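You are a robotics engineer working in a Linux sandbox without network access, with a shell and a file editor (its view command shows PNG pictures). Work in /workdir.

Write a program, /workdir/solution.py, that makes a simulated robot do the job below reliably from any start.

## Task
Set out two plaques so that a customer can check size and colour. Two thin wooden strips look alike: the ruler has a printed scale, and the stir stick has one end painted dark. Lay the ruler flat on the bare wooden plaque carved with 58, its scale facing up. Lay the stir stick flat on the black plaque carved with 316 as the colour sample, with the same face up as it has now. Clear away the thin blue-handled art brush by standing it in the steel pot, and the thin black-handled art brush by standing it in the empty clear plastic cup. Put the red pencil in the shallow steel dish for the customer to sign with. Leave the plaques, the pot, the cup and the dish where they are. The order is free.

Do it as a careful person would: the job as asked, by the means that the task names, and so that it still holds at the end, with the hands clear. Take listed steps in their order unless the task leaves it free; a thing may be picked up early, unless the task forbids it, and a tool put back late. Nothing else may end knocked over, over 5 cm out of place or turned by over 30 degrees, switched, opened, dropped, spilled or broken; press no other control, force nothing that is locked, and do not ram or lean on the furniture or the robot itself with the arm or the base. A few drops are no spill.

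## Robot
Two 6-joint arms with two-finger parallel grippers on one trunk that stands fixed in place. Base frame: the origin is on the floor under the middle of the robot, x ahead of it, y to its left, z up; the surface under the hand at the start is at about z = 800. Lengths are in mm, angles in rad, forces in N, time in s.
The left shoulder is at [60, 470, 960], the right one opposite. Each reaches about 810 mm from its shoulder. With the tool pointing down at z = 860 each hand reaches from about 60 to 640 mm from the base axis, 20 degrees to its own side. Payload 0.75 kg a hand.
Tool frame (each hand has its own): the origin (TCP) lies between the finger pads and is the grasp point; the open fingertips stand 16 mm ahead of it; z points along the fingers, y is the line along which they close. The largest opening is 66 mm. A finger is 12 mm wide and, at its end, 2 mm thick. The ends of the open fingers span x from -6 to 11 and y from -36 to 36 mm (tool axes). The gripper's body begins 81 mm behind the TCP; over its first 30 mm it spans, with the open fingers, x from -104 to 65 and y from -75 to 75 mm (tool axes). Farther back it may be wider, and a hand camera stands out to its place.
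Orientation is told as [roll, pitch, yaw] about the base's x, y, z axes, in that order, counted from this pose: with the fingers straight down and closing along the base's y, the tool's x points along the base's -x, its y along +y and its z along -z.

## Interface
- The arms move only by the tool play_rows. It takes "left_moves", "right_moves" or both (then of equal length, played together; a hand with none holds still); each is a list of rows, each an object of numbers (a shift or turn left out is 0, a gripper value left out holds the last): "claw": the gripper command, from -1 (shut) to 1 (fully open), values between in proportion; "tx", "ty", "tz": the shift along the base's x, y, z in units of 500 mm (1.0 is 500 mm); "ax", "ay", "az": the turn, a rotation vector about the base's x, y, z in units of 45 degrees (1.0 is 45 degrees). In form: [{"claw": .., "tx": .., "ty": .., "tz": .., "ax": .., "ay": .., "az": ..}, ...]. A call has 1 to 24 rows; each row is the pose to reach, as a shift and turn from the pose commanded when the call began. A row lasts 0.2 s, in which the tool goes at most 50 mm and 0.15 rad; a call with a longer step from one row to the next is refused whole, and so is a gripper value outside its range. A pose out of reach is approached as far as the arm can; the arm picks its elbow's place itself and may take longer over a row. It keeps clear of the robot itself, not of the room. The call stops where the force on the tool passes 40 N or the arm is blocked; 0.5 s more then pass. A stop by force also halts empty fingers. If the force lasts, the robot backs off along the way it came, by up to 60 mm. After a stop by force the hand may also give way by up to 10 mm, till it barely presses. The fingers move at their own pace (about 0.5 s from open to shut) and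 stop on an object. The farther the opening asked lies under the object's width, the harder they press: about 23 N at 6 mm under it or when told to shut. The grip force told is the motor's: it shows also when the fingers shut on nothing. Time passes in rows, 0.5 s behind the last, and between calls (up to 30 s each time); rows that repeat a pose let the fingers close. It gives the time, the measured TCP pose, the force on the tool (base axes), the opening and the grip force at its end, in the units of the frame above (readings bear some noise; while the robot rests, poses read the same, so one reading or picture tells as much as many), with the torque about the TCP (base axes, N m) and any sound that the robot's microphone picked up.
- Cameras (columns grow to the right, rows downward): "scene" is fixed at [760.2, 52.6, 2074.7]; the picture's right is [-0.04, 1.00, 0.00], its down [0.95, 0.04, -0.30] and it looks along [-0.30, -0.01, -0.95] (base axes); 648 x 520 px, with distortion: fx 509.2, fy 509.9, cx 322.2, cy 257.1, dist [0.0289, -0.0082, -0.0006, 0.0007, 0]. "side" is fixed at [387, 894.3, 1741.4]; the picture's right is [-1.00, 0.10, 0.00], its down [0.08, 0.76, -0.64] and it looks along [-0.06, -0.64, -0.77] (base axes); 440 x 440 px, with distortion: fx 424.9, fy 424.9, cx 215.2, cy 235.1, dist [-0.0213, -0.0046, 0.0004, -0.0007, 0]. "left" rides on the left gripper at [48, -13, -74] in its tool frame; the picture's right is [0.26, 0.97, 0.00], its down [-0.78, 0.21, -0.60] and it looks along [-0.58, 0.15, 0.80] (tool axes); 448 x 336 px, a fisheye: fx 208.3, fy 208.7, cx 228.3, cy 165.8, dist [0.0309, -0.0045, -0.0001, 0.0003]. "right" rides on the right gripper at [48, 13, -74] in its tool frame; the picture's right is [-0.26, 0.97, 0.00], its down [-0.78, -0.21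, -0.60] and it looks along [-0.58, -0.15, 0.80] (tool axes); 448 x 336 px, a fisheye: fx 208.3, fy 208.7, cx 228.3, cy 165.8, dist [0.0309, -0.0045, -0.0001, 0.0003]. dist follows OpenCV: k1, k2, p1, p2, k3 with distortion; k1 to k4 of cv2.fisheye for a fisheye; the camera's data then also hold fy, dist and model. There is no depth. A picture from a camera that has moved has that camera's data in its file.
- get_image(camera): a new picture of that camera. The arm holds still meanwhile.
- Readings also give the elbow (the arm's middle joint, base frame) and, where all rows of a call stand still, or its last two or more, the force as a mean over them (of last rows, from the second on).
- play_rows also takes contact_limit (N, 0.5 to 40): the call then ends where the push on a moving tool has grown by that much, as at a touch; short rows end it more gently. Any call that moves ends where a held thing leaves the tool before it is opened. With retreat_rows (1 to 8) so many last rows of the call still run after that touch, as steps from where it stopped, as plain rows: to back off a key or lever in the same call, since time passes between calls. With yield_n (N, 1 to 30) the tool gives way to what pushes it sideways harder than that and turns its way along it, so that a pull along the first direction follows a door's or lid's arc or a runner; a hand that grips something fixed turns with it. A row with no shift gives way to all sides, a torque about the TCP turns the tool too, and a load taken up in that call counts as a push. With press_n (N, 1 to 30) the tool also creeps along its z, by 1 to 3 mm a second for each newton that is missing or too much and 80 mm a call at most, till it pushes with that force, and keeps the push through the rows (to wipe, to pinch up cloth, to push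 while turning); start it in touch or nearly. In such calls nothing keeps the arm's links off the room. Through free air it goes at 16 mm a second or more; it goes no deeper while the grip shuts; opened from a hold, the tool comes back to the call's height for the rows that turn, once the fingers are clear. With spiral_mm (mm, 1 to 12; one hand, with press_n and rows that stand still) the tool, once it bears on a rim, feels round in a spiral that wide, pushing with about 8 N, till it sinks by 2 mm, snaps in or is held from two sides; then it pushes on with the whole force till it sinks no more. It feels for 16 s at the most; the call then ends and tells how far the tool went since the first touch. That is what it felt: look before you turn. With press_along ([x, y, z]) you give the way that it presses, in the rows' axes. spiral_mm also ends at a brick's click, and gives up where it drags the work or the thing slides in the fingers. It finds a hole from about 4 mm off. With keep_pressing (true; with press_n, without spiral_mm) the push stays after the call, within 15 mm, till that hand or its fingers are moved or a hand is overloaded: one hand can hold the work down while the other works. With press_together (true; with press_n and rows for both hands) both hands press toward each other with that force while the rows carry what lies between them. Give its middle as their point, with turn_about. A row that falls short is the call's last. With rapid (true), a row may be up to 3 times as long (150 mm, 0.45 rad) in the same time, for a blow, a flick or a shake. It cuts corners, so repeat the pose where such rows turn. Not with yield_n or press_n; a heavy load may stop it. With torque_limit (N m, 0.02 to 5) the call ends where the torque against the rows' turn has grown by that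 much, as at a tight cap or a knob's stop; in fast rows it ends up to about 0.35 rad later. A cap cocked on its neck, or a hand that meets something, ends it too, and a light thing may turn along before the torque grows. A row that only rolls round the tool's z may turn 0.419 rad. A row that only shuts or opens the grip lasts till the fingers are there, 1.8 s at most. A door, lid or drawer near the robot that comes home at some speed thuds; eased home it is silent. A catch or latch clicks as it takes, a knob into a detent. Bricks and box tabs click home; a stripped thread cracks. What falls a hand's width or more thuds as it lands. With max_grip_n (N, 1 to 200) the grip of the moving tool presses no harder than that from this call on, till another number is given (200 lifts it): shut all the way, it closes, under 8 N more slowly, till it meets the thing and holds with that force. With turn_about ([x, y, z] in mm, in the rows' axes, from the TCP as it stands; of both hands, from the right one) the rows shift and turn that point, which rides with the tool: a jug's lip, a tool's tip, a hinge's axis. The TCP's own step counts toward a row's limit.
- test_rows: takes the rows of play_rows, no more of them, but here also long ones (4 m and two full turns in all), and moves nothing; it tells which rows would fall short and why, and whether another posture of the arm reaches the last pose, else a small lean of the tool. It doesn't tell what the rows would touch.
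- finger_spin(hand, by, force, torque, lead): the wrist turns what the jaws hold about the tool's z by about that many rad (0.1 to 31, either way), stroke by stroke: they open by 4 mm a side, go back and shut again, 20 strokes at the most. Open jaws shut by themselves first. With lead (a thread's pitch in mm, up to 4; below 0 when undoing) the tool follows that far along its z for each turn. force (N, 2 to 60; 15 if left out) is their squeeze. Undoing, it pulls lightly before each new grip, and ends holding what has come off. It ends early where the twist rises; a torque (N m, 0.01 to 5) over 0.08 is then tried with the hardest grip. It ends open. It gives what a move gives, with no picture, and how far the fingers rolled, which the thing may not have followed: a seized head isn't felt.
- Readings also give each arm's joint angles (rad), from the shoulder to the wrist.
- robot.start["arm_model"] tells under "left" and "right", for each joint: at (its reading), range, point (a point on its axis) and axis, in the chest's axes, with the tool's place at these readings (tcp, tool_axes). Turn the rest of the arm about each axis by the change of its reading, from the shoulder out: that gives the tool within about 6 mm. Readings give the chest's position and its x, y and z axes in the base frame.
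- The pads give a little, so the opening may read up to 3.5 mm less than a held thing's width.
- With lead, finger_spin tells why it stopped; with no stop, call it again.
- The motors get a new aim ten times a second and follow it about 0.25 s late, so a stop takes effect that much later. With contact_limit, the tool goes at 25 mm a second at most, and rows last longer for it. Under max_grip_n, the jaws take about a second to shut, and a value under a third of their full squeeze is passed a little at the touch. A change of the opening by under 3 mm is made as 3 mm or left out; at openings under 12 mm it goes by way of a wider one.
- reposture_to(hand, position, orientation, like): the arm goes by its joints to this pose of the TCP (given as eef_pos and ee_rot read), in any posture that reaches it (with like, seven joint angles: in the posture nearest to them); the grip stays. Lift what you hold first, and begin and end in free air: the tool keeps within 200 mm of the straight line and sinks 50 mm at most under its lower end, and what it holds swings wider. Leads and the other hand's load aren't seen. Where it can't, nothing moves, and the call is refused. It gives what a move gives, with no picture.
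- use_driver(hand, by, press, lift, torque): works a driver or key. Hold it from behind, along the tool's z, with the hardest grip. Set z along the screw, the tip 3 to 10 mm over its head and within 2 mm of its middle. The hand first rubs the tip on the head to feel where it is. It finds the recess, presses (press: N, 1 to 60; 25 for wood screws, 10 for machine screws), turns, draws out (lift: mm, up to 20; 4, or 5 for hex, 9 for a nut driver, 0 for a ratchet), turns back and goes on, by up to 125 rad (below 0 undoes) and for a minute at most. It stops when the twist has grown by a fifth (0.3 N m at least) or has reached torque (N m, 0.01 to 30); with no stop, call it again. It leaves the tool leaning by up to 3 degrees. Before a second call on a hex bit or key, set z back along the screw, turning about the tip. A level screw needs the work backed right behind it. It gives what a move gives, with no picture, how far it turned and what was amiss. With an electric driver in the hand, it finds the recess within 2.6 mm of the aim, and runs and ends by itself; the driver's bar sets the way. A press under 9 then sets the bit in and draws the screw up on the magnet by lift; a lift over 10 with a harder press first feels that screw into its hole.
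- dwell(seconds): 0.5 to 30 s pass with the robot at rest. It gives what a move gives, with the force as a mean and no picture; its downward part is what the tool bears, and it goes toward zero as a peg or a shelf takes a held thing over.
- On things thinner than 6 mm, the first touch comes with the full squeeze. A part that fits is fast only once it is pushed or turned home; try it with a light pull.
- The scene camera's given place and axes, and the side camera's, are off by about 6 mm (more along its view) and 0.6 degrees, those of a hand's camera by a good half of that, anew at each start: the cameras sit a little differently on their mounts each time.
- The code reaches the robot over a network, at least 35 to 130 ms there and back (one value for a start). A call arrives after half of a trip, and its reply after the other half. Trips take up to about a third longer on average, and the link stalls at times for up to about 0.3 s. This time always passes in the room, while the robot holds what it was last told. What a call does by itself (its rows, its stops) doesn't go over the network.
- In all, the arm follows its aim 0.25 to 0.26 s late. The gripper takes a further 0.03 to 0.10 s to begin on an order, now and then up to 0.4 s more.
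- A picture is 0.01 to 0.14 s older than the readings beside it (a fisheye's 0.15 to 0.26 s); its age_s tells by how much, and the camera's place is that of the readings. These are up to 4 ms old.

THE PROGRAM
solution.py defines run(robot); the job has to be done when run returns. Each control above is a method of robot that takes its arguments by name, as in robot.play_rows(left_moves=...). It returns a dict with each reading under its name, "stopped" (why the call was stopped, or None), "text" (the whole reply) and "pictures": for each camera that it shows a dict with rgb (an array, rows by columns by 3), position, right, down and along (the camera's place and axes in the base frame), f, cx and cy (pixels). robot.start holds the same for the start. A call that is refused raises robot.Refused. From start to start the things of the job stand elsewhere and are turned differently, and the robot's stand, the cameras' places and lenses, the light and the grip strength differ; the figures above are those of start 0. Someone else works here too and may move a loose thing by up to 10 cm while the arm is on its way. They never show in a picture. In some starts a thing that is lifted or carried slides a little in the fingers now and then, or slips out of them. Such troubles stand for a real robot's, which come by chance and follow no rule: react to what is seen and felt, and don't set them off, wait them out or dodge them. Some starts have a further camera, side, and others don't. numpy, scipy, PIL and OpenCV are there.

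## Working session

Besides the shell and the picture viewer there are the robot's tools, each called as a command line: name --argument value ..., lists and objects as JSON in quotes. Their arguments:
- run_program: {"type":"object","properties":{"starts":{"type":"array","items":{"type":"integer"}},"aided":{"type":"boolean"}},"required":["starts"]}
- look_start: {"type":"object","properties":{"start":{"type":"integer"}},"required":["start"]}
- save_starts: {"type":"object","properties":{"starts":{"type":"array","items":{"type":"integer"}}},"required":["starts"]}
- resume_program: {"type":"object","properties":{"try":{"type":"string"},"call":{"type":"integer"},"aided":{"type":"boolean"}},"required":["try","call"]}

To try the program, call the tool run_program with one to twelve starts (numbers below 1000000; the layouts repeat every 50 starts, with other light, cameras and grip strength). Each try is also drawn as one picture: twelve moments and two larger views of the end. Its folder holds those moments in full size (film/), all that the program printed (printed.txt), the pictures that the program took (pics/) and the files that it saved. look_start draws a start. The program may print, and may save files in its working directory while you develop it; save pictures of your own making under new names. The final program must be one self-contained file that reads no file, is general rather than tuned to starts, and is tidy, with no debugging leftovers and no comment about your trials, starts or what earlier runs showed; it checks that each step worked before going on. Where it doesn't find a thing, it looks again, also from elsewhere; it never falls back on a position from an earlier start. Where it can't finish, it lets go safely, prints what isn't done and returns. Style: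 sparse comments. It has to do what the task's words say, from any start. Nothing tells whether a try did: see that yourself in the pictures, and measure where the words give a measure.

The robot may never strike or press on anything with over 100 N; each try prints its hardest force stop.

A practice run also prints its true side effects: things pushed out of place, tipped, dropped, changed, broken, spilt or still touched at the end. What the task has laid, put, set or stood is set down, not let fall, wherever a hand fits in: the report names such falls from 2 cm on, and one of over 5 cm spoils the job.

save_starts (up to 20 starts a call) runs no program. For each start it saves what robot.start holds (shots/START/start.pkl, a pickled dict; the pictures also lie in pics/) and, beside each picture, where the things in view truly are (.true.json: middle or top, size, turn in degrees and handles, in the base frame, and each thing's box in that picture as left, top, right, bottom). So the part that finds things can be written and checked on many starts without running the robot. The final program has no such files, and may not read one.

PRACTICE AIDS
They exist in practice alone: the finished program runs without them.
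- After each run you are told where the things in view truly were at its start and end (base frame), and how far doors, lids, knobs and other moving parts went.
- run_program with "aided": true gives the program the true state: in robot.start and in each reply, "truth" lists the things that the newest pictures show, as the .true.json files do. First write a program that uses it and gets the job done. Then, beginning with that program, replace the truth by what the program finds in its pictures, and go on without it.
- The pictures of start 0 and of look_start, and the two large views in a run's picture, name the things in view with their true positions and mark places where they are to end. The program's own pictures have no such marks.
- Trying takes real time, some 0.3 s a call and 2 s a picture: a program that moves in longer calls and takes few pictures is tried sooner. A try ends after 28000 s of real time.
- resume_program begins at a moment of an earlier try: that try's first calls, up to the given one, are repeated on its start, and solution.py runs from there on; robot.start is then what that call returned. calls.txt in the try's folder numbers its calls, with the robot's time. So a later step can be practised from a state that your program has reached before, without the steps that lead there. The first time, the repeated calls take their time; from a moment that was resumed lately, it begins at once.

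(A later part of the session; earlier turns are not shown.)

```bash
cd /workdir; sed -n 620,1240p solution.py
```

```text
    def wood(self):
        return ramp((self.red - self.blue) / (self.red + 0.1), 0.07, 0.17) * ramp(self.red, 0.35, 0.55)

    def dark(self):
        return ramp(self.red, 0.7, 0.45)

    def dark_line(self):
        return self.line(1 - self.green, 0.27)

    def warm_line(self):
        return self.tinted_line(self.red - self.blue, 0.11)

    def blue_line(self):
        return self.tinted_line(self.blue - self.red, 0.07)

    def box(self, image, start, end, width=0, aside=0):
        size = round(abs(end - start) / self.cell) | 1, round(width / self.cell) | 1
        mean = image if size == (1, 1) else cv2.blur(image, size, borderType=cv2.BORDER_CONSTANT)
        return np.roll(mean, (-round(aside / self.cell), -round((start + end) / 2 / self.cell)), (0, 1))

    def band(self, image, width, flank):
        return self.box(image, 0, 0, width) - (self.box(image, 0, 0, 0, flank) + self.box(image, 0, 0, 0, -flank)) / 2

    def line(self, image, full):
        flanks = np.maximum(self.box(image, 0, 0, 0, 8), self.box(image, 0, 0, 0, -8))
        return ramp(cv2.dilate(image, np.ones((2, 1))) - flanks, 0.2 * full, full)

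    def tinted_line(self, tint, full):
        """Where the camera smears colours, such a line shows only as a dark one within a patch of its tint."""
        return np.maximum(self.line(tint, full), self.dark_line * ramp(tint, 0.3 * full, 0.75 * full))

    def both_ways(self, *parts):
        return [sum(share * self.box(image, way * start, way * end) for image, start, end, share in parts)
                for way in (1, -1)]

    def scores(self, name):
        """One map, or one for each way round if the ends are unlike."""
        box = self.box
        if name == "ruler":
            beyond = np.maximum(self.wood, self.dark)
            ends = box(beyond, 160, 180, 27) + box(beyond, -180, -160, 27)
            return [box(self.band(self.wood, 27, 25), -156, 156) - 0.15 * ends]
        if name == "stir stick":
            bare, painted = self.band(self.wood, 20, 21), self.band(self.dark, 20, 21)
            return self.both_ways((bare, -150, 62, 0.6), (painted, 68, 150, 0.4))
        if name == "bare plaque":
            ends = box(self.wood, 183, 225, 120) + box(self.wood, -225, -183, 120)
            return [box(self.band(self.wood, 120, 73), -183, 183) - 0.15 * ends]
        if name == "black plaque":
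            solid = np.maximum(self.dark, self.wood)
            ends = np.minimum(box(self.dark, 125, 183, 120), box(self.dark, -183, -125, 120))
            digits = ramp(box(self.wood, -100, 100, 100), 0.05, 0.2)
            return [(box(self.band(solid, 120, 73), -183, 183) + ends + digits) / 3]
        tip = cv2.dilate(self.warm_line, np.ones((3, 1)))
        if name == "pencil":
            body = self.tinted_line(self.red - self.green, 0.09)
            return self.both_ways((tip, -87, -80, 0.06), (body, -64, 72, 0.88), (tip, 73, 83, 0.06))
        handle = self.blue_line
        if name == "black brush":
            handle = self.dark_line * (1 - self.blue_line) * (1 - self.warm_line)
        return self.both_ways((handle, -105, 51, 0.75), (tip, 84, 106, 0.25))

# ---------------------------------------------------------------- what is known, refined by every picture

def spread(shift_mm, turn_degrees):
    return np.r_[np.broadcast_to(shift_mm, 3), np.radians(np.broadcast_to(turn_degrees, 3))]


@dataclasses.dataclass
class Match:
    """How much of an outline was found in a picture, and how much of it should have been in view."""

    found: float = 0.0
    expected: float = 0.0

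    @property
    def share(self):
        return self.found / max(self.expected, 1e-9)

    def confirms(self, share, least):
        return self.expected >= least and self.share >= share

    def refutes(self, share, least):
        return self.expected >= least and self.share < share


class World:
    """A Kalman filter over the things' poses, the cameras' mounts and the errors of the arms' readings."""

    ARM = np.r_[np.radians([1.3, 0.4, 0.4, 4.0, 2.4, 2.8]), 7, 7, 3]
    DRIFT = spread(1.6, 0.35)
    IN_HAND = spread([2.0, 0.25, 1.0], [2.5, 1.2, 0.4])
    CREEP = spread([1.5, 0.05, 0.5], [0.5, 0.7, 0.1])
    SLIDE = spread([9, 0.05, 1.5], [1, 10, 0.1])
    FOUND = np.array([5.0, 5.0, 0.03])
    UNSTEADY = np.array([0.3, 0.3, 0.001])

    def __init__(self, mounts):
        self.things = make_things()
        self.mounts = mounts
        self.readings, self.openings, self.grips = {}, {}, {}
        self.held = dict.fromkeys(SIDE)
        self.aligned = set()
        sigmas = {"scene": spread([5, 5, 10], 0.5), "fringe": [0.25]}
        for hand in SIDE:
            sigmas.update({(hand, "arm"): self.ARM, (hand, "drift"): self.DRIFT,
                           (hand, "mount"): spread(3.2, 0.2), (hand, "grip"): self.IN_HAND})
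        sigmas.update(dict.fromkeys(self.things, self.FOUND))
        ends = np.cumsum([len(sigma) for sigma in sigmas.values()])
        self.at = {key: slice(end - len(sigma), end) for (key, sigma), end in zip(sigmas.items(), ends)}
        self.x = np.zeros(ends[-1])
        self.P = np.diag(np.concatenate(list(sigmas.values())) ** 2)
        self.rng = np.random.default_rng(0)
        # The joints' offsets mostly cancel at the fingertips where the tool points down.
        for hand, place in itertools.product(SIDE, ([350, 400, 900], [450, 150, 900])):
            rows = self.error_rows(hand, joints_for(hand, Pose(np.multiply(place, [1, -SIDE[hand], 1]), DOWN)))
            self.measure(rows[:3], np.zeros(3), 5.0)

    def measure(self, rows, surprise, noise):
        gain = self.P @ rows.T @ np.linalg.inv(rows @ self.P @ rows.T + noise ** 2 * np.eye(len(rows)))
        self.x = self.x + gain @ surprise
        self.P = self.P - gain @ rows @ self.P

    def reset(self, key, value, sigma):
        part = self.at[key]
        self.x[part] = value
        self.P[part, :] = self.P[:, part] = 0
        self.P[part, part] = np.diag(np.square(sigma))

    def loosen(self, key, sigma):
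        self.P[self.at[key], self.at[key]] += np.diag(np.square(sigma))

    def state(self):
        return self.x.copy(), self.P.copy()

    def restore(self, state):
        self.x, self.P = state[0].copy(), state[1].copy()
        self.refresh()

    def put(self, thing, place, seat=FLAT):
        """Starts to follow a thing at (x, y, yaw)."""
        self.reset(thing.name, place, self.FOUND)
        thing.seat, thing.settled = seat, False
        thing.pose = Pose([*place[:2], 0], rot_z(place[2])) @ seat

    def seat(self, thing, place):
        """How a fallen thing comes to rest at (x, y, yaw): with its middle as low as what lies under it allows."""
        end, side = thing.length / 2 - 5, max(thing.width / 2 - 5, 0)
        x, y = combinations(np.linspace(-end, end, 61), (-side, side))
        flat = Pose([*place[:2], TABLE], rot_z(place[2]))
        eye, heights = flat.p + 1e5 * UP, np.zeros(len(x))
        for under in self.known():
            # A rod bears it only by passing under its middle line.
            points = flat.place(vectors(x, 0 if isinstance(under, Rod) else y, 0))
            beside = isinstance(under, Vessel) and norm(points - under.pose.p).min() > under.foot - 5
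            if under is not thing and not isinstance(under, Border) and not beside:
                heights = np.maximum(heights, norm(points - eye) - under.crossing(eye, unit(points - eye)))
        bounds = [(0, None), (None, None), (None, None) if side else (0, 0)]
        z, along, across = optimize.linprog([1, 0, 0], -vectors(1, x, y), -heights, bounds=bounds).x
        return Pose((TABLE + z) * UP, rot_y(-np.arctan(along)) @ rot_x(np.arctan(across)))

    def take(self, hand, thing):
        """The jaws centre what they grip, and turn it into line."""
        grip = self.tool(hand).inverse() @ thing.pose
        R = rot_z(-np.arctan(grip.R[1, 0] / grip.R[0, 0])) @ grip.R
        self.held[hand], self.grips[hand] = thing, Pose([grip.p[0], -R[1, 2] * thing.height / 2, grip.p[2]], R)
        self.reset((hand, "grip"), 0, self.IN_HAND)

    def grip(self, hand):
        """The held thing's pose in the tool frame."""
        slide = self.x[self.at[hand, "grip"]]
        return Pose(slide[:3], rot(slide[3:])) @ self.grips[hand]

    def swing(self, hand):
        """How far the held thing has turned between the fingers since it was taken."""
        return abs(self.x[self.at[hand, "grip"]][4])

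    def error_rows(self, hand, joints):
        """How the true tool lies off the read one, as a twist that is linear in the state."""
        tools = tool_at(hand, joints + 1e-5 * np.eye(7, 6))
        turns = np.column_stack([tools[6].twist_to(tools[joint]) for joint in range(6)]) * 1e5
        rows = np.zeros((6, len(self.x)))
        rows[:, self.at[hand, "arm"]] = np.hstack([turns, np.eye(6, 3)])
        rows[:, self.at[hand, "drift"]] = np.eye(6)
        return rows

    def joints(self, hand):
        return joints_for(hand, self.readings[hand])

    def tool(self, hand):
        return self.readings[hand].twisted(self.error_rows(hand, self.joints(hand)) @ self.x)

    def reading_for(self, hand, tool):
        """The joint angles that are read when the tool truly has this pose."""
        joints = joints_for(hand, tool)
        for _ in range(3):
            joints = joints_for(hand, tool.twisted(-self.error_rows(hand, joints) @ self.x))
        return joints

    def footing(self, hand):
        """How far the arm's foot stands from where its readings put it."""
        return self.x[self.at[hand, "arm"]][6:]

    def known(self):
        return [thing for thing in self.things.values() if thing.pose]

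    def lying(self):
        return [thing for thing in self.known() if not thing.settled and thing not in self.held.values()]

    def refresh(self):
        for thing in self.lying():
            x, y, yaw = self.x[self.at[thing.name]]
            thing.pose = Pose([x, y, 0], rot_z(yaw)) @ thing.seat
        for hand, thing in self.held.items():
            if thing:
                thing.pose = self.tool(hand) @ self.grip(hand)

    def moved(self, hand, reading):
        """Part of a reading's error changes with the posture, so what was learnt of it fades along the way."""
        if hand in self.readings:
            twist = self.readings[hand].twist_to(reading)
            keep = np.exp(-norm(twist[:3]) / 500 - norm(twist[3:]) / 2.5)
            part = self.at[hand, "drift"]
            self.x[part] *= keep
            self.P[part, :] *= keep
            self.P[:, part] *= keep
            self.loosen((hand, "drift"), self.DRIFT * np.sqrt(1 - keep ** 2))
        self.readings[hand] = reading
        self.refresh()

    def arm(self, hand):
        return arm_balls(hand, joints_for(hand, self.tool(hand)), self.openings[hand])

    def true_view(self, camera, view):
        if camera in SIDE:
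            return view.at(self.tool(camera) @ self.mounts[camera].twisted(self.x[self.at[camera, "mount"]]))
        return view.at(view.pose.twisted(self.x[self.at[camera]]))

    def sight(self, camera, view):
        """A test that tells which points the camera sees past the arms."""
        arms = [self.arm(hand) for hand in SIDE if hand != camera]
        covered = finger_mask(view, self.tool(camera), self.openings[camera]) if camera in SIDE else None

        def sees(points):
            pixels, offsets = view.project(points), points - view.pose.p
            seen = view.shows(pixels)
            if covered is not None:
                column, row = np.where(seen[:, None], pixels, 0).astype(int).T
                seen &= ~covered[row, column]
            for middles, radii in arms:
                seen &= first_hit(view.pose.p, unit(offsets), middles, radii + 4) > norm(offsets) + 15
            return seen
        return sees

    def standing_out(self, view, thing, edges):
        """The edge points that nothing hides and that stand out from what lies behind them."""
        offsets = edges.point + 3 * edges.out - view.pose.p
        rays = unit(offsets)
        met = np.min([np.where(rays[:, 2] < -0.15, np.inf, 1e6)] + [
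            neighbour.crossing(view.pose.p, rays) for neighbour in self.known() if neighbour is not thing], 0)
        plain = np.isinf(met) | (edges.kind == Edges.MARK) | isinstance(thing, Vessel)
        if thing in self.held.values() or thing.seat.p[2] > TABLE + 1:
            edges.kind[~plain] = Edges.ANY
            plain[:] = True
        return edges[plain & (met > norm(offsets) - 3)]

    def expected(self, camera, view, things):
        """The edge points that the picture should show, and whose they are."""
        sees, parts, owners = self.sight(camera, view), [], []
        for thing in things:
            if not thing.settled and not (thing in self.held.values() and thing is not self.held.get(camera)):
                edges = thing.edges(view)
                parts.append(self.standing_out(view, thing, edges[sees(edges.point)]))
                owners += [thing.name] * len(parts[-1].point)
        if camera in self.aligned and not self.held[camera] and self.openings[camera] > 15:
            tool, tips = self.tool(camera), finger_edges(self.openings[camera])
            parts.append(Edges(tool.place(tips.point), tips.along @ tool.R.T, tips.out @ tool.R.T, tips.mix))
            owners += ["fingers"] * len(tips.point)
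        return (Edges.join(parts), np.array(owners)) if owners else (None, None)

    def edge_search(self, camera, view, things):
        """For every expected edge point its pixel, its normal and how it shifts along that with the state."""
        edges, owners = self.expected(camera, view, things)
        if edges is None:
            return None
        pixels = view.project(edges.point)
        slopes = np.stack([view.project(edges.point + 0.1 * axis) - pixels for axis in np.eye(3)], -1) * 10
        along = np.einsum("nij,nj->ni", slopes, edges.along)
        normal = unit(along[:, ::-1] * [1, -1])
        normal *= np.sign(dots(np.einsum("nij,nj->ni", slopes, edges.out), normal))[:, None]
        pull = np.einsum("ni,nij->nj", normal, slopes)

        def twist_rows(centre, axes=np.eye(3)):
            return np.hstack([pull @ axes, np.cross(edges.point - centre, pull) @ axes])

        J = np.zeros((len(pixels), len(self.x)))
        J[:, self.at["fringe"]] = ((edges.kind <= Edges.END) & (owners != "fingers"))[:, None]
        for thing in self.lying():
            J[:, self.at[thing.name]] = twist_rows(thing.pose.p)[:, [0, 1, 5]] * (owners == thing.name)[:, None]
        if camera in SIDE:
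            tool, held = self.tool(camera), owners == getattr(self.held[camera], "name", "")
            fixed = ~held & (owners != "fingers")
            J -= (twist_rows(tool.p) * fixed[:, None]) @ self.error_rows(camera, self.joints(camera))
< truncated lines 310-318 >
... mount to the fingertips alone; it stays in doubt until their whole outline is found."""
        doubt = self.P.copy()
        self.aligned.add(hand)
        if not self.fit(hand, view, [])["fingers"].confirms(0.9, 10):
            self.aligned.remove(hand)
            self.P = doubt

    def look(self, camera, view):
        """Learns from a picture. A held thing counts as having slid only if that fits the picture clearly better."""
        thing = self.held.get(camera)
        if not thing:
            if camera in SIDE and camera not in self.aligned:
                self.align(camera, view)
            return self.fit(camera, view, self.known())
        before, outcomes = self.state(), []
        for sigma in (self.CREEP, self.SLIDE):
            self.restore(before)
            self.loosen((camera, "grip"), sigma)
            outcomes.append((self.fit(camera, view, self.known()), self.state()))
        steady, slid = (seen[thing.name] for seen, _ in outcomes)
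        seen, state = outcomes[int(slid.confirms(max(0.85, steady.share + 0.08), 6))]
        self.restore(state)
        return seen

    def look_at(self, hand, view, thing):
        """Like look, with an eye on one thing. Where its sides fit and its ends don't, a wider search may do better."""
        before, outcomes = self.state(), []
        for doubt in (2, 10):
            self.restore(before)
            self.loosen(thing.name, [doubt, doubt, 0.005])
            seen = self.look(hand, view)
            outcomes.append((seen[thing.name, "ends"].found, seen, self.state()))
            if not (seen[thing.name].confirms(0.7, 8) and seen[thing.name, "ends"].refutes(0.65, 5)):
                break
        _, seen, state = outcomes[-1 if outcomes[-1][0] > outcomes[0][0] + 1 else 0]
        self.restore(state)
        return seen

    def fit(self, camera, view, things):
        """Fits the state to a picture. Gives, for each thing in view, how much of its outline was there."""
        self.reset("fringe", 0, [0.25])
        for thing in self.lying():
            self.loosen(thing.name, self.UNSTEADY)
        before, doubt, P = self.x.copy(), self.P, self.P
        inverse = np.linalg.inv(self.P)
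        for step, reach in enumerate((None, None, 5, 3, 2, 2)):
            search = self.edge_search(camera, self.true_view(camera, view), things)
            if search is None:
                self.x = before
                self.refresh()
                return collections.defaultdict(Match)
            if reach is None:
                self.x = self.x + search.best_shift(doubt / 9 ** step, self.rng)
            else:
                offset, firm = search.nearest_edges(reach)
                change = np.zeros_like(self.x)
                for _ in range(5):
                    agree = firm / (1 + ((offset - search.J @ change) / (search.noise * reach / 2)) ** 2) ** 2
                    weight = agree * search.weight / search.noise ** 2
                    P = np.linalg.inv(inverse + search.J.T @ (weight[:, None] * search.J))
                    change = P @ (search.J.T @ (weight * offset) + inverse @ (before - self.x))
                self.x = self.x + change
            self.refresh()
        self.P = (P + P.T) / 2
        there = firm * (np.abs(offset - search.J @ change) < np.where(search.across, 2.5, 1.6) * search.noise)
        parts = {}
        for name in set(search.owners):
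            parts[name] = search.owners == name
            parts[name, "ends"], parts[name, "sides"] = parts[name] & search.across, parts[name] & ~search.across
        return collections.defaultdict(Match, {key: Match(there[part] @ search.weight[part], search.weight[part].sum())
                                               for key, part in parts.items()})


class EdgeSearch:
    """Looks for the picture's edges across the expected ones."""

    def __init__(self, view, edges, owners, pixels, normal, along, J, scale):
        self.view, self.edges, self.owners = view, edges, owners
        self.pixels, self.normal, self.along, self.J = pixels, normal, along, J
        self.across = (edges.kind == Edges.END) | (edges.kind == Edges.MARK)
        self.weight = np.where(self.across, 1, np.clip(1.3 * norm(along), 0.02, 1))
        self.noise = np.hypot(np.where(edges.kind >= Edges.FAINT, 0.9, 0.6), 0.25 * scale)

    def strengths(self, reach):
        """Edge strength every half pixel across the outline; 1 is just clear of the picture's grain."""
        offsets = np.arange(-reach - 2, reach + 2.1, 0.5)
        sideways = self.along * np.minimum(2, 2 / np.maximum(norm(self.along)[:, None], 1e-6))
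        pixels = self.pixels[:, None] + offsets[:, None] * self.normal[:, None]
        colours = sum(self.view.colours(pixels + k * sideways[:, None]) for k in (-1, -0.5, 0, 0.5, 1)) / 5
        slopes = 2 * ndimage.gaussian_filter1d(colours, 1.6, order=1, axis=1)
        slope, kind = dots(slopes, self.edges.mix[:, None]), self.edges.kind[:, None]
        return offsets, np.select(
            [kind == Edges.SIDE, kind == Edges.END, kind == Edges.MARK, kind == Edges.FAINT],
            [slope / 2.5, slope / 4, np.maximum(slope / 4, norm(slopes) / 16), np.abs(slope) / 0.8], norm(slopes) / 5)

    def best_shift(self, doubt, rng):
        """A random search along the most doubtful ways of the state, for when the outlines may be far off."""
        root, shares = np.linalg.cholesky(doubt), self.weight / self.weight.sum()
        _, sizes, ways = np.linalg.svd(np.sqrt(shares)[:, None] * self.J @ root, full_matrices=False)
        if sizes[0] < 0.8:
            return 0
        modes = root @ ways[:min(9, (sizes > 0.25).sum())].T
        effect = self.J @ modes
        blur = max(1.0, sizes[0] / 2.5)
        offsets, strength = self.strengths(int(min(45, 4 * sizes[0] + 4)))
        strength = np.clip(strength / 2.5 - 0.2, 0, 1)
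        mean, scatter, rows = np.zeros(modes.shape[1]), np.eye(modes.shape[1]), np.arange(len(effect))
        for width in np.geomspace(blur, 0.7, 8):
            wide = ndimage.gaussian_filter1d(ndimage.maximum_filter1d(strength, int(width) * 2 + 1), 1.5 * width)
            tries = mean + rng.standard_normal((1500, len(mean))) @ np.linalg.cholesky(scatter).T
            index = np.clip(((tries @ effect.T - offsets[0]) * 2 + 0.5).astype(int), 0, len(offsets) - 1)
            score = wide[rows, index] @ self.weight - 0.5 * dots(tries, tries)
            best = tries[np.argsort(-score)[:80]]
            mean, scatter = best.mean(0), 1.2 * np.atleast_2d(np.cov(best.T)) + 1e-6 * np.eye(len(mean))
        return modes @ mean

    def nearest_edges(self, reach):
        offsets, strength = self.strengths(reach)
        left, middle, right = strength[:, 2:-4], strength[:, 3:-3], strength[:, 4:-2]
        peak = (middle >= left) & (middle > right) & (middle > 1)
        pick = (peak * np.sqrt(np.abs(middle)) * np.exp(-0.5 * (offsets[3:-3] / reach) ** 2)).argmax(1)
        a, b, c = (values[np.arange(len(pick)), pick] for values in (left, middle, right))
        fine = np.clip((a - c) / np.minimum(2 * (a - 2 * b + c), -1e-6), -0.5, 0.5)
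        return offsets[3:-3][pick] + fine / 2, peak.any(1).astype(float)


# ---------------------------------------------------------------- choosing grasps, places and ways

HOVER, PLATFORM_FRONT = 100.0, 175.0
PARKED = {hand: Pose([105, -225 * side, 1100], rot_z(1.39 * side) @ DOWN) for hand, side in SIDE.items()}


class Setback(Exception):
    """A step did not work out, so the table has to be looked over again."""


@dataclasses.dataclass
class Plan:
    """grasp: the tool in the thing's frame; goal: the thing in the target's frame; entry: from there to the way in."""

    cost: float
    hand: str
    thing: Thing
    target: Thing
    grasp: Pose
    goal: Pose = None
    entry: np.ndarray = None
    means: str = "carry"


def jaw_gap(thing):
    return thing.width + (16 if isinstance(thing, Slab) else 19)


def is_deep(target):
    return isinstance(target, Vessel) and target.height > target.rim


def table_spot(pose):
    spot = Thing("table")
    spot.pose = pose
    return spot


@contextlib.contextmanager
def supposing(thing, pose):
    start, thing.pose = thing.pose, pose
    try:
        yield
    finally:
        thing.pose = start


def cheapest(plans):
    return min(filter(None, plans), key=lambda plan: plan.cost, default=None)


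def grasp_at(spot, pitch, turn, lean=0):
    """The tool in a thing's frame, fingertips on the ground. Where room is short, it leans and stands aside."""
    R = rot_x(-lean) @ rot_z(turn) @ rot_y(pitch) @ DOWN
    return Pose(vectors(spot, 40 * lean, 4.9 * np.abs(np.sin(pitch)) + 14 * np.abs(lean)) - R @ FINGERTIP, R)


def lowest_tip(tools, opening):
    """The height of the lowest corner of the fingertips."""
    return tools.place(FINGERTIP + combinations((-4.9, 4.9), (-opening / 2, opening / 2), [0]).T)[..., 2].min(-1)


def grasps(thing, target):
    """The ways to grasp a thing, and what each costs."""
    pitches, turns, leans = np.radians([-30, -20, -10, 0, 10, 20, 30]), (0, np.pi), (0, -0.1, 0.1)
    if isinstance(thing, Slab):
        spot, pitch, turn, lean = combinations(np.arange(-120, 121, 15), pitches * 0.75, turns, [0])
        cost = (spot / 25) ** 2 + (pitch / 0.1) ** 2
    elif is_deep(target):
        spot, pitch, turn, lean = combinations((5, 15, 25, 35, 47), pitches, turns, leans)
        cost = ((spot - 15) / 8) ** 2 + (pitch / 0.3) ** 2 + 4 * (turn == 0)
    else:
        spot, pitch, turn, lean = combinations(np.arange(-50, 51, 12.5), pitches, turns, leans)
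        cost = ((spot + 15 * np.cos(turn)) / 22) ** 2 + (pitch / 0.25) ** 2
    return grasp_at(spot, pitch, turn, lean), cost + 6 * (lean != 0)


def somersault(strip, grasp):
    """Tool poses in a strip's frame: three raise it by one end till it hangs, the rest lay it on its other face."""
    spot, half = grasp.place(FINGERTIP)[0], strip.length / 2
    radius, angles = abs(spot) + half, np.linspace(0.35, np.pi / 2, 10)
    x = np.r_[abs(spot) - 20, abs(spot) - 70, [40] * 7, half - radius * np.sin(angles)]
    z = np.r_[120, 220, [radius + 18] * 7, radius * np.cos(angles) + 3]
    swing = np.r_[0, 0, np.linspace(0, 0.9, 7), 0.9 - 0.7 * ramp(angles, 1, np.pi / 2)]
    R = rot_y(-np.sign(spot) * swing) @ grasp.R
    return Pose(vectors(np.sign(spot) * x, 0, z) - R @ FINGERTIP, R)


def goals(thing, target):
    """Poses in the target's frame at which to let the thing go, the ways in and what each costs."""
    if isinstance(target, Slab):
        tilts = np.radians(np.arange(-21, 22, 7))
        along, across, tilt, turn = combinations((-20, 0, 20), np.arange(-30, 31, 10), tilts, (0, np.pi))
        height = target.height + 2.5 + (thing.width / 2 + 7) * np.abs(np.sin(tilt))
        poses = Pose(vectors(along, across, height), rot_x(tilt) @ rot_z(turn))
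        return poses, vectors(0 * along, 0, 35), (along / 25) ** 2 + (across / 16) ** 2 + (tilt / 0.2) ** 2
    if not isinstance(target, Vessel):
        return Pose([[0, 0, 2]], np.eye(3)), vectors(0, 0, [35]), np.zeros(1)
    headings = np.linspace(0, 2 * np.pi, 24, endpoint=False)
    if is_deep(target):
        heading, turn = combinations(headings, [0])
        foot, depth = np.array([13 - target.foot, 0, 12]), target.height - 12
        slope = np.arctan2(depth, target.foot + target.rim - 30)
        entry = rot_z(heading) @ np.array([-0.7 * foot[0], 0, depth + 30])
    else:
        heading, turn = combinations(headings, (0, np.pi))
        foot = np.array([22 - target.foot, 0, 12])
        slope = np.arctan2(target.height - 3, target.foot + target.rim - 24)
        entry = vectors(0 * heading, 0, target.height + 15)
    leaning = Pose(rot_z(heading) @ foot, rot_z(heading) @ rot_y(-slope))
    return leaning @ Pose(vectors(thing.length / 2, 0 * turn, -thing.height / 2), rot_z(turn)), entry, 0 * heading


def between(start, end, step):
    """Poses along the straight line, without the first."""
    twist = start.twist_to(end)
    count = int(norm(twist[:3]) / step) + 1
    return [start.twisted(twist * share) for share in np.arange(1, count + 1) / count]


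def stack(poses):
    return Pose(np.stack([pose.p for pose in poses]), np.stack([pose.R for pose in poses]))


def sweep(hand, stops, shift, turn):
    """Joint angles from stop to stop, in steps that move the tool by no more than shift and turn."""
    steps = []
    for start, end in zip(stops, stops[1:]):
        tools = tool_at(hand, np.linspace(start, end, 13))
        turns = np.arccos(np.clip((dots(tools.R[1:], tools.R[:-1]).sum(-1) - 1) / 2, -1, 1))
        count = int(12 * max(norm(np.diff(tools.p, axis=0)).max() / shift, turns.max() / turn)) + 1
        steps += list(np.linspace(start, end, count + 1)[1:])
    return np.array(steps)


def raised(hand, tool, height):
    """The pose lifted to that height, drawn in and tilted as far as the arm's reach and joints ask."""
    wrist = tool.p + (height - tool.p[2]) * UP - HAND * tool.R[:, 2] - shoulder(hand)
    excess = max(0, norm(wrist[:2]) - np.sqrt(max(580 ** 2 - wrist[2] ** 2, 0)))
    joints = joints_for(hand, Pose(np.r_[tool.p[:2] - excess * unit(wrist[:2]), height], tool.R))
    return tool_at(hand, np.minimum(joints, HIGHEST + 0.03))


def crowding(gap):
    return np.where(gap > 2.5, (np.maximum(16 - gap, 0) / 4) ** 2, np.inf)


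class Planner:
    def __init__(self, world):
        self.world = world
        self.setbacks = collections.Counter()
        self.platform_front = PLATFORM_FRONT
        self.rng = np.random.default_rng(0)

    def effort(self, hand, tools):
        return strain(joints_for(hand, tools.shifted(-self.world.footing(hand))))

    def gaps(self, points, ignore=()):
        """How far each point is from the things, the robot's platform and the arms' feet."""
        x, y, z = np.moveaxis(points, -1, 0)
        radial = np.hypot(x - shoulder("left")[0], np.abs(y) - shoulder("left")[1])
        gaps = np.min([np.hypot(np.maximum(beside, 0), np.maximum(z - top, 0))
                       for beside, top in ((x - self.platform_front, 835), (radial - 112, 905), (radial - 65, 990))], 0)
        for thing in self.world.known():
            if thing not in ignore and not isinstance(thing, Border):
                gaps = np.minimum(gaps, thing.distance(points))
        return gaps

    def clearance(self, hand, joints, opening, thing=None, grip=None, touching=None):
        """The narrowest gap in each posture. With touching, the fingertips and load may meet that and the table."""
        middles, radii = arm_balls(hand, joints, opening)
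        big = radii > 10
        fine, fine_radii, bulk = middles[..., ~big, :], radii[~big], middles[..., big, :]
        if grip:
            load, load_radii = thing.balls()
            fine = np.concatenate([fine, (tool_at(hand, joints) @ grip).place(load)], -2)
            fine_radii = np.r_[fine_radii, load_radii]
        fine_gaps = self.gaps(fine, (thing, touching))
```

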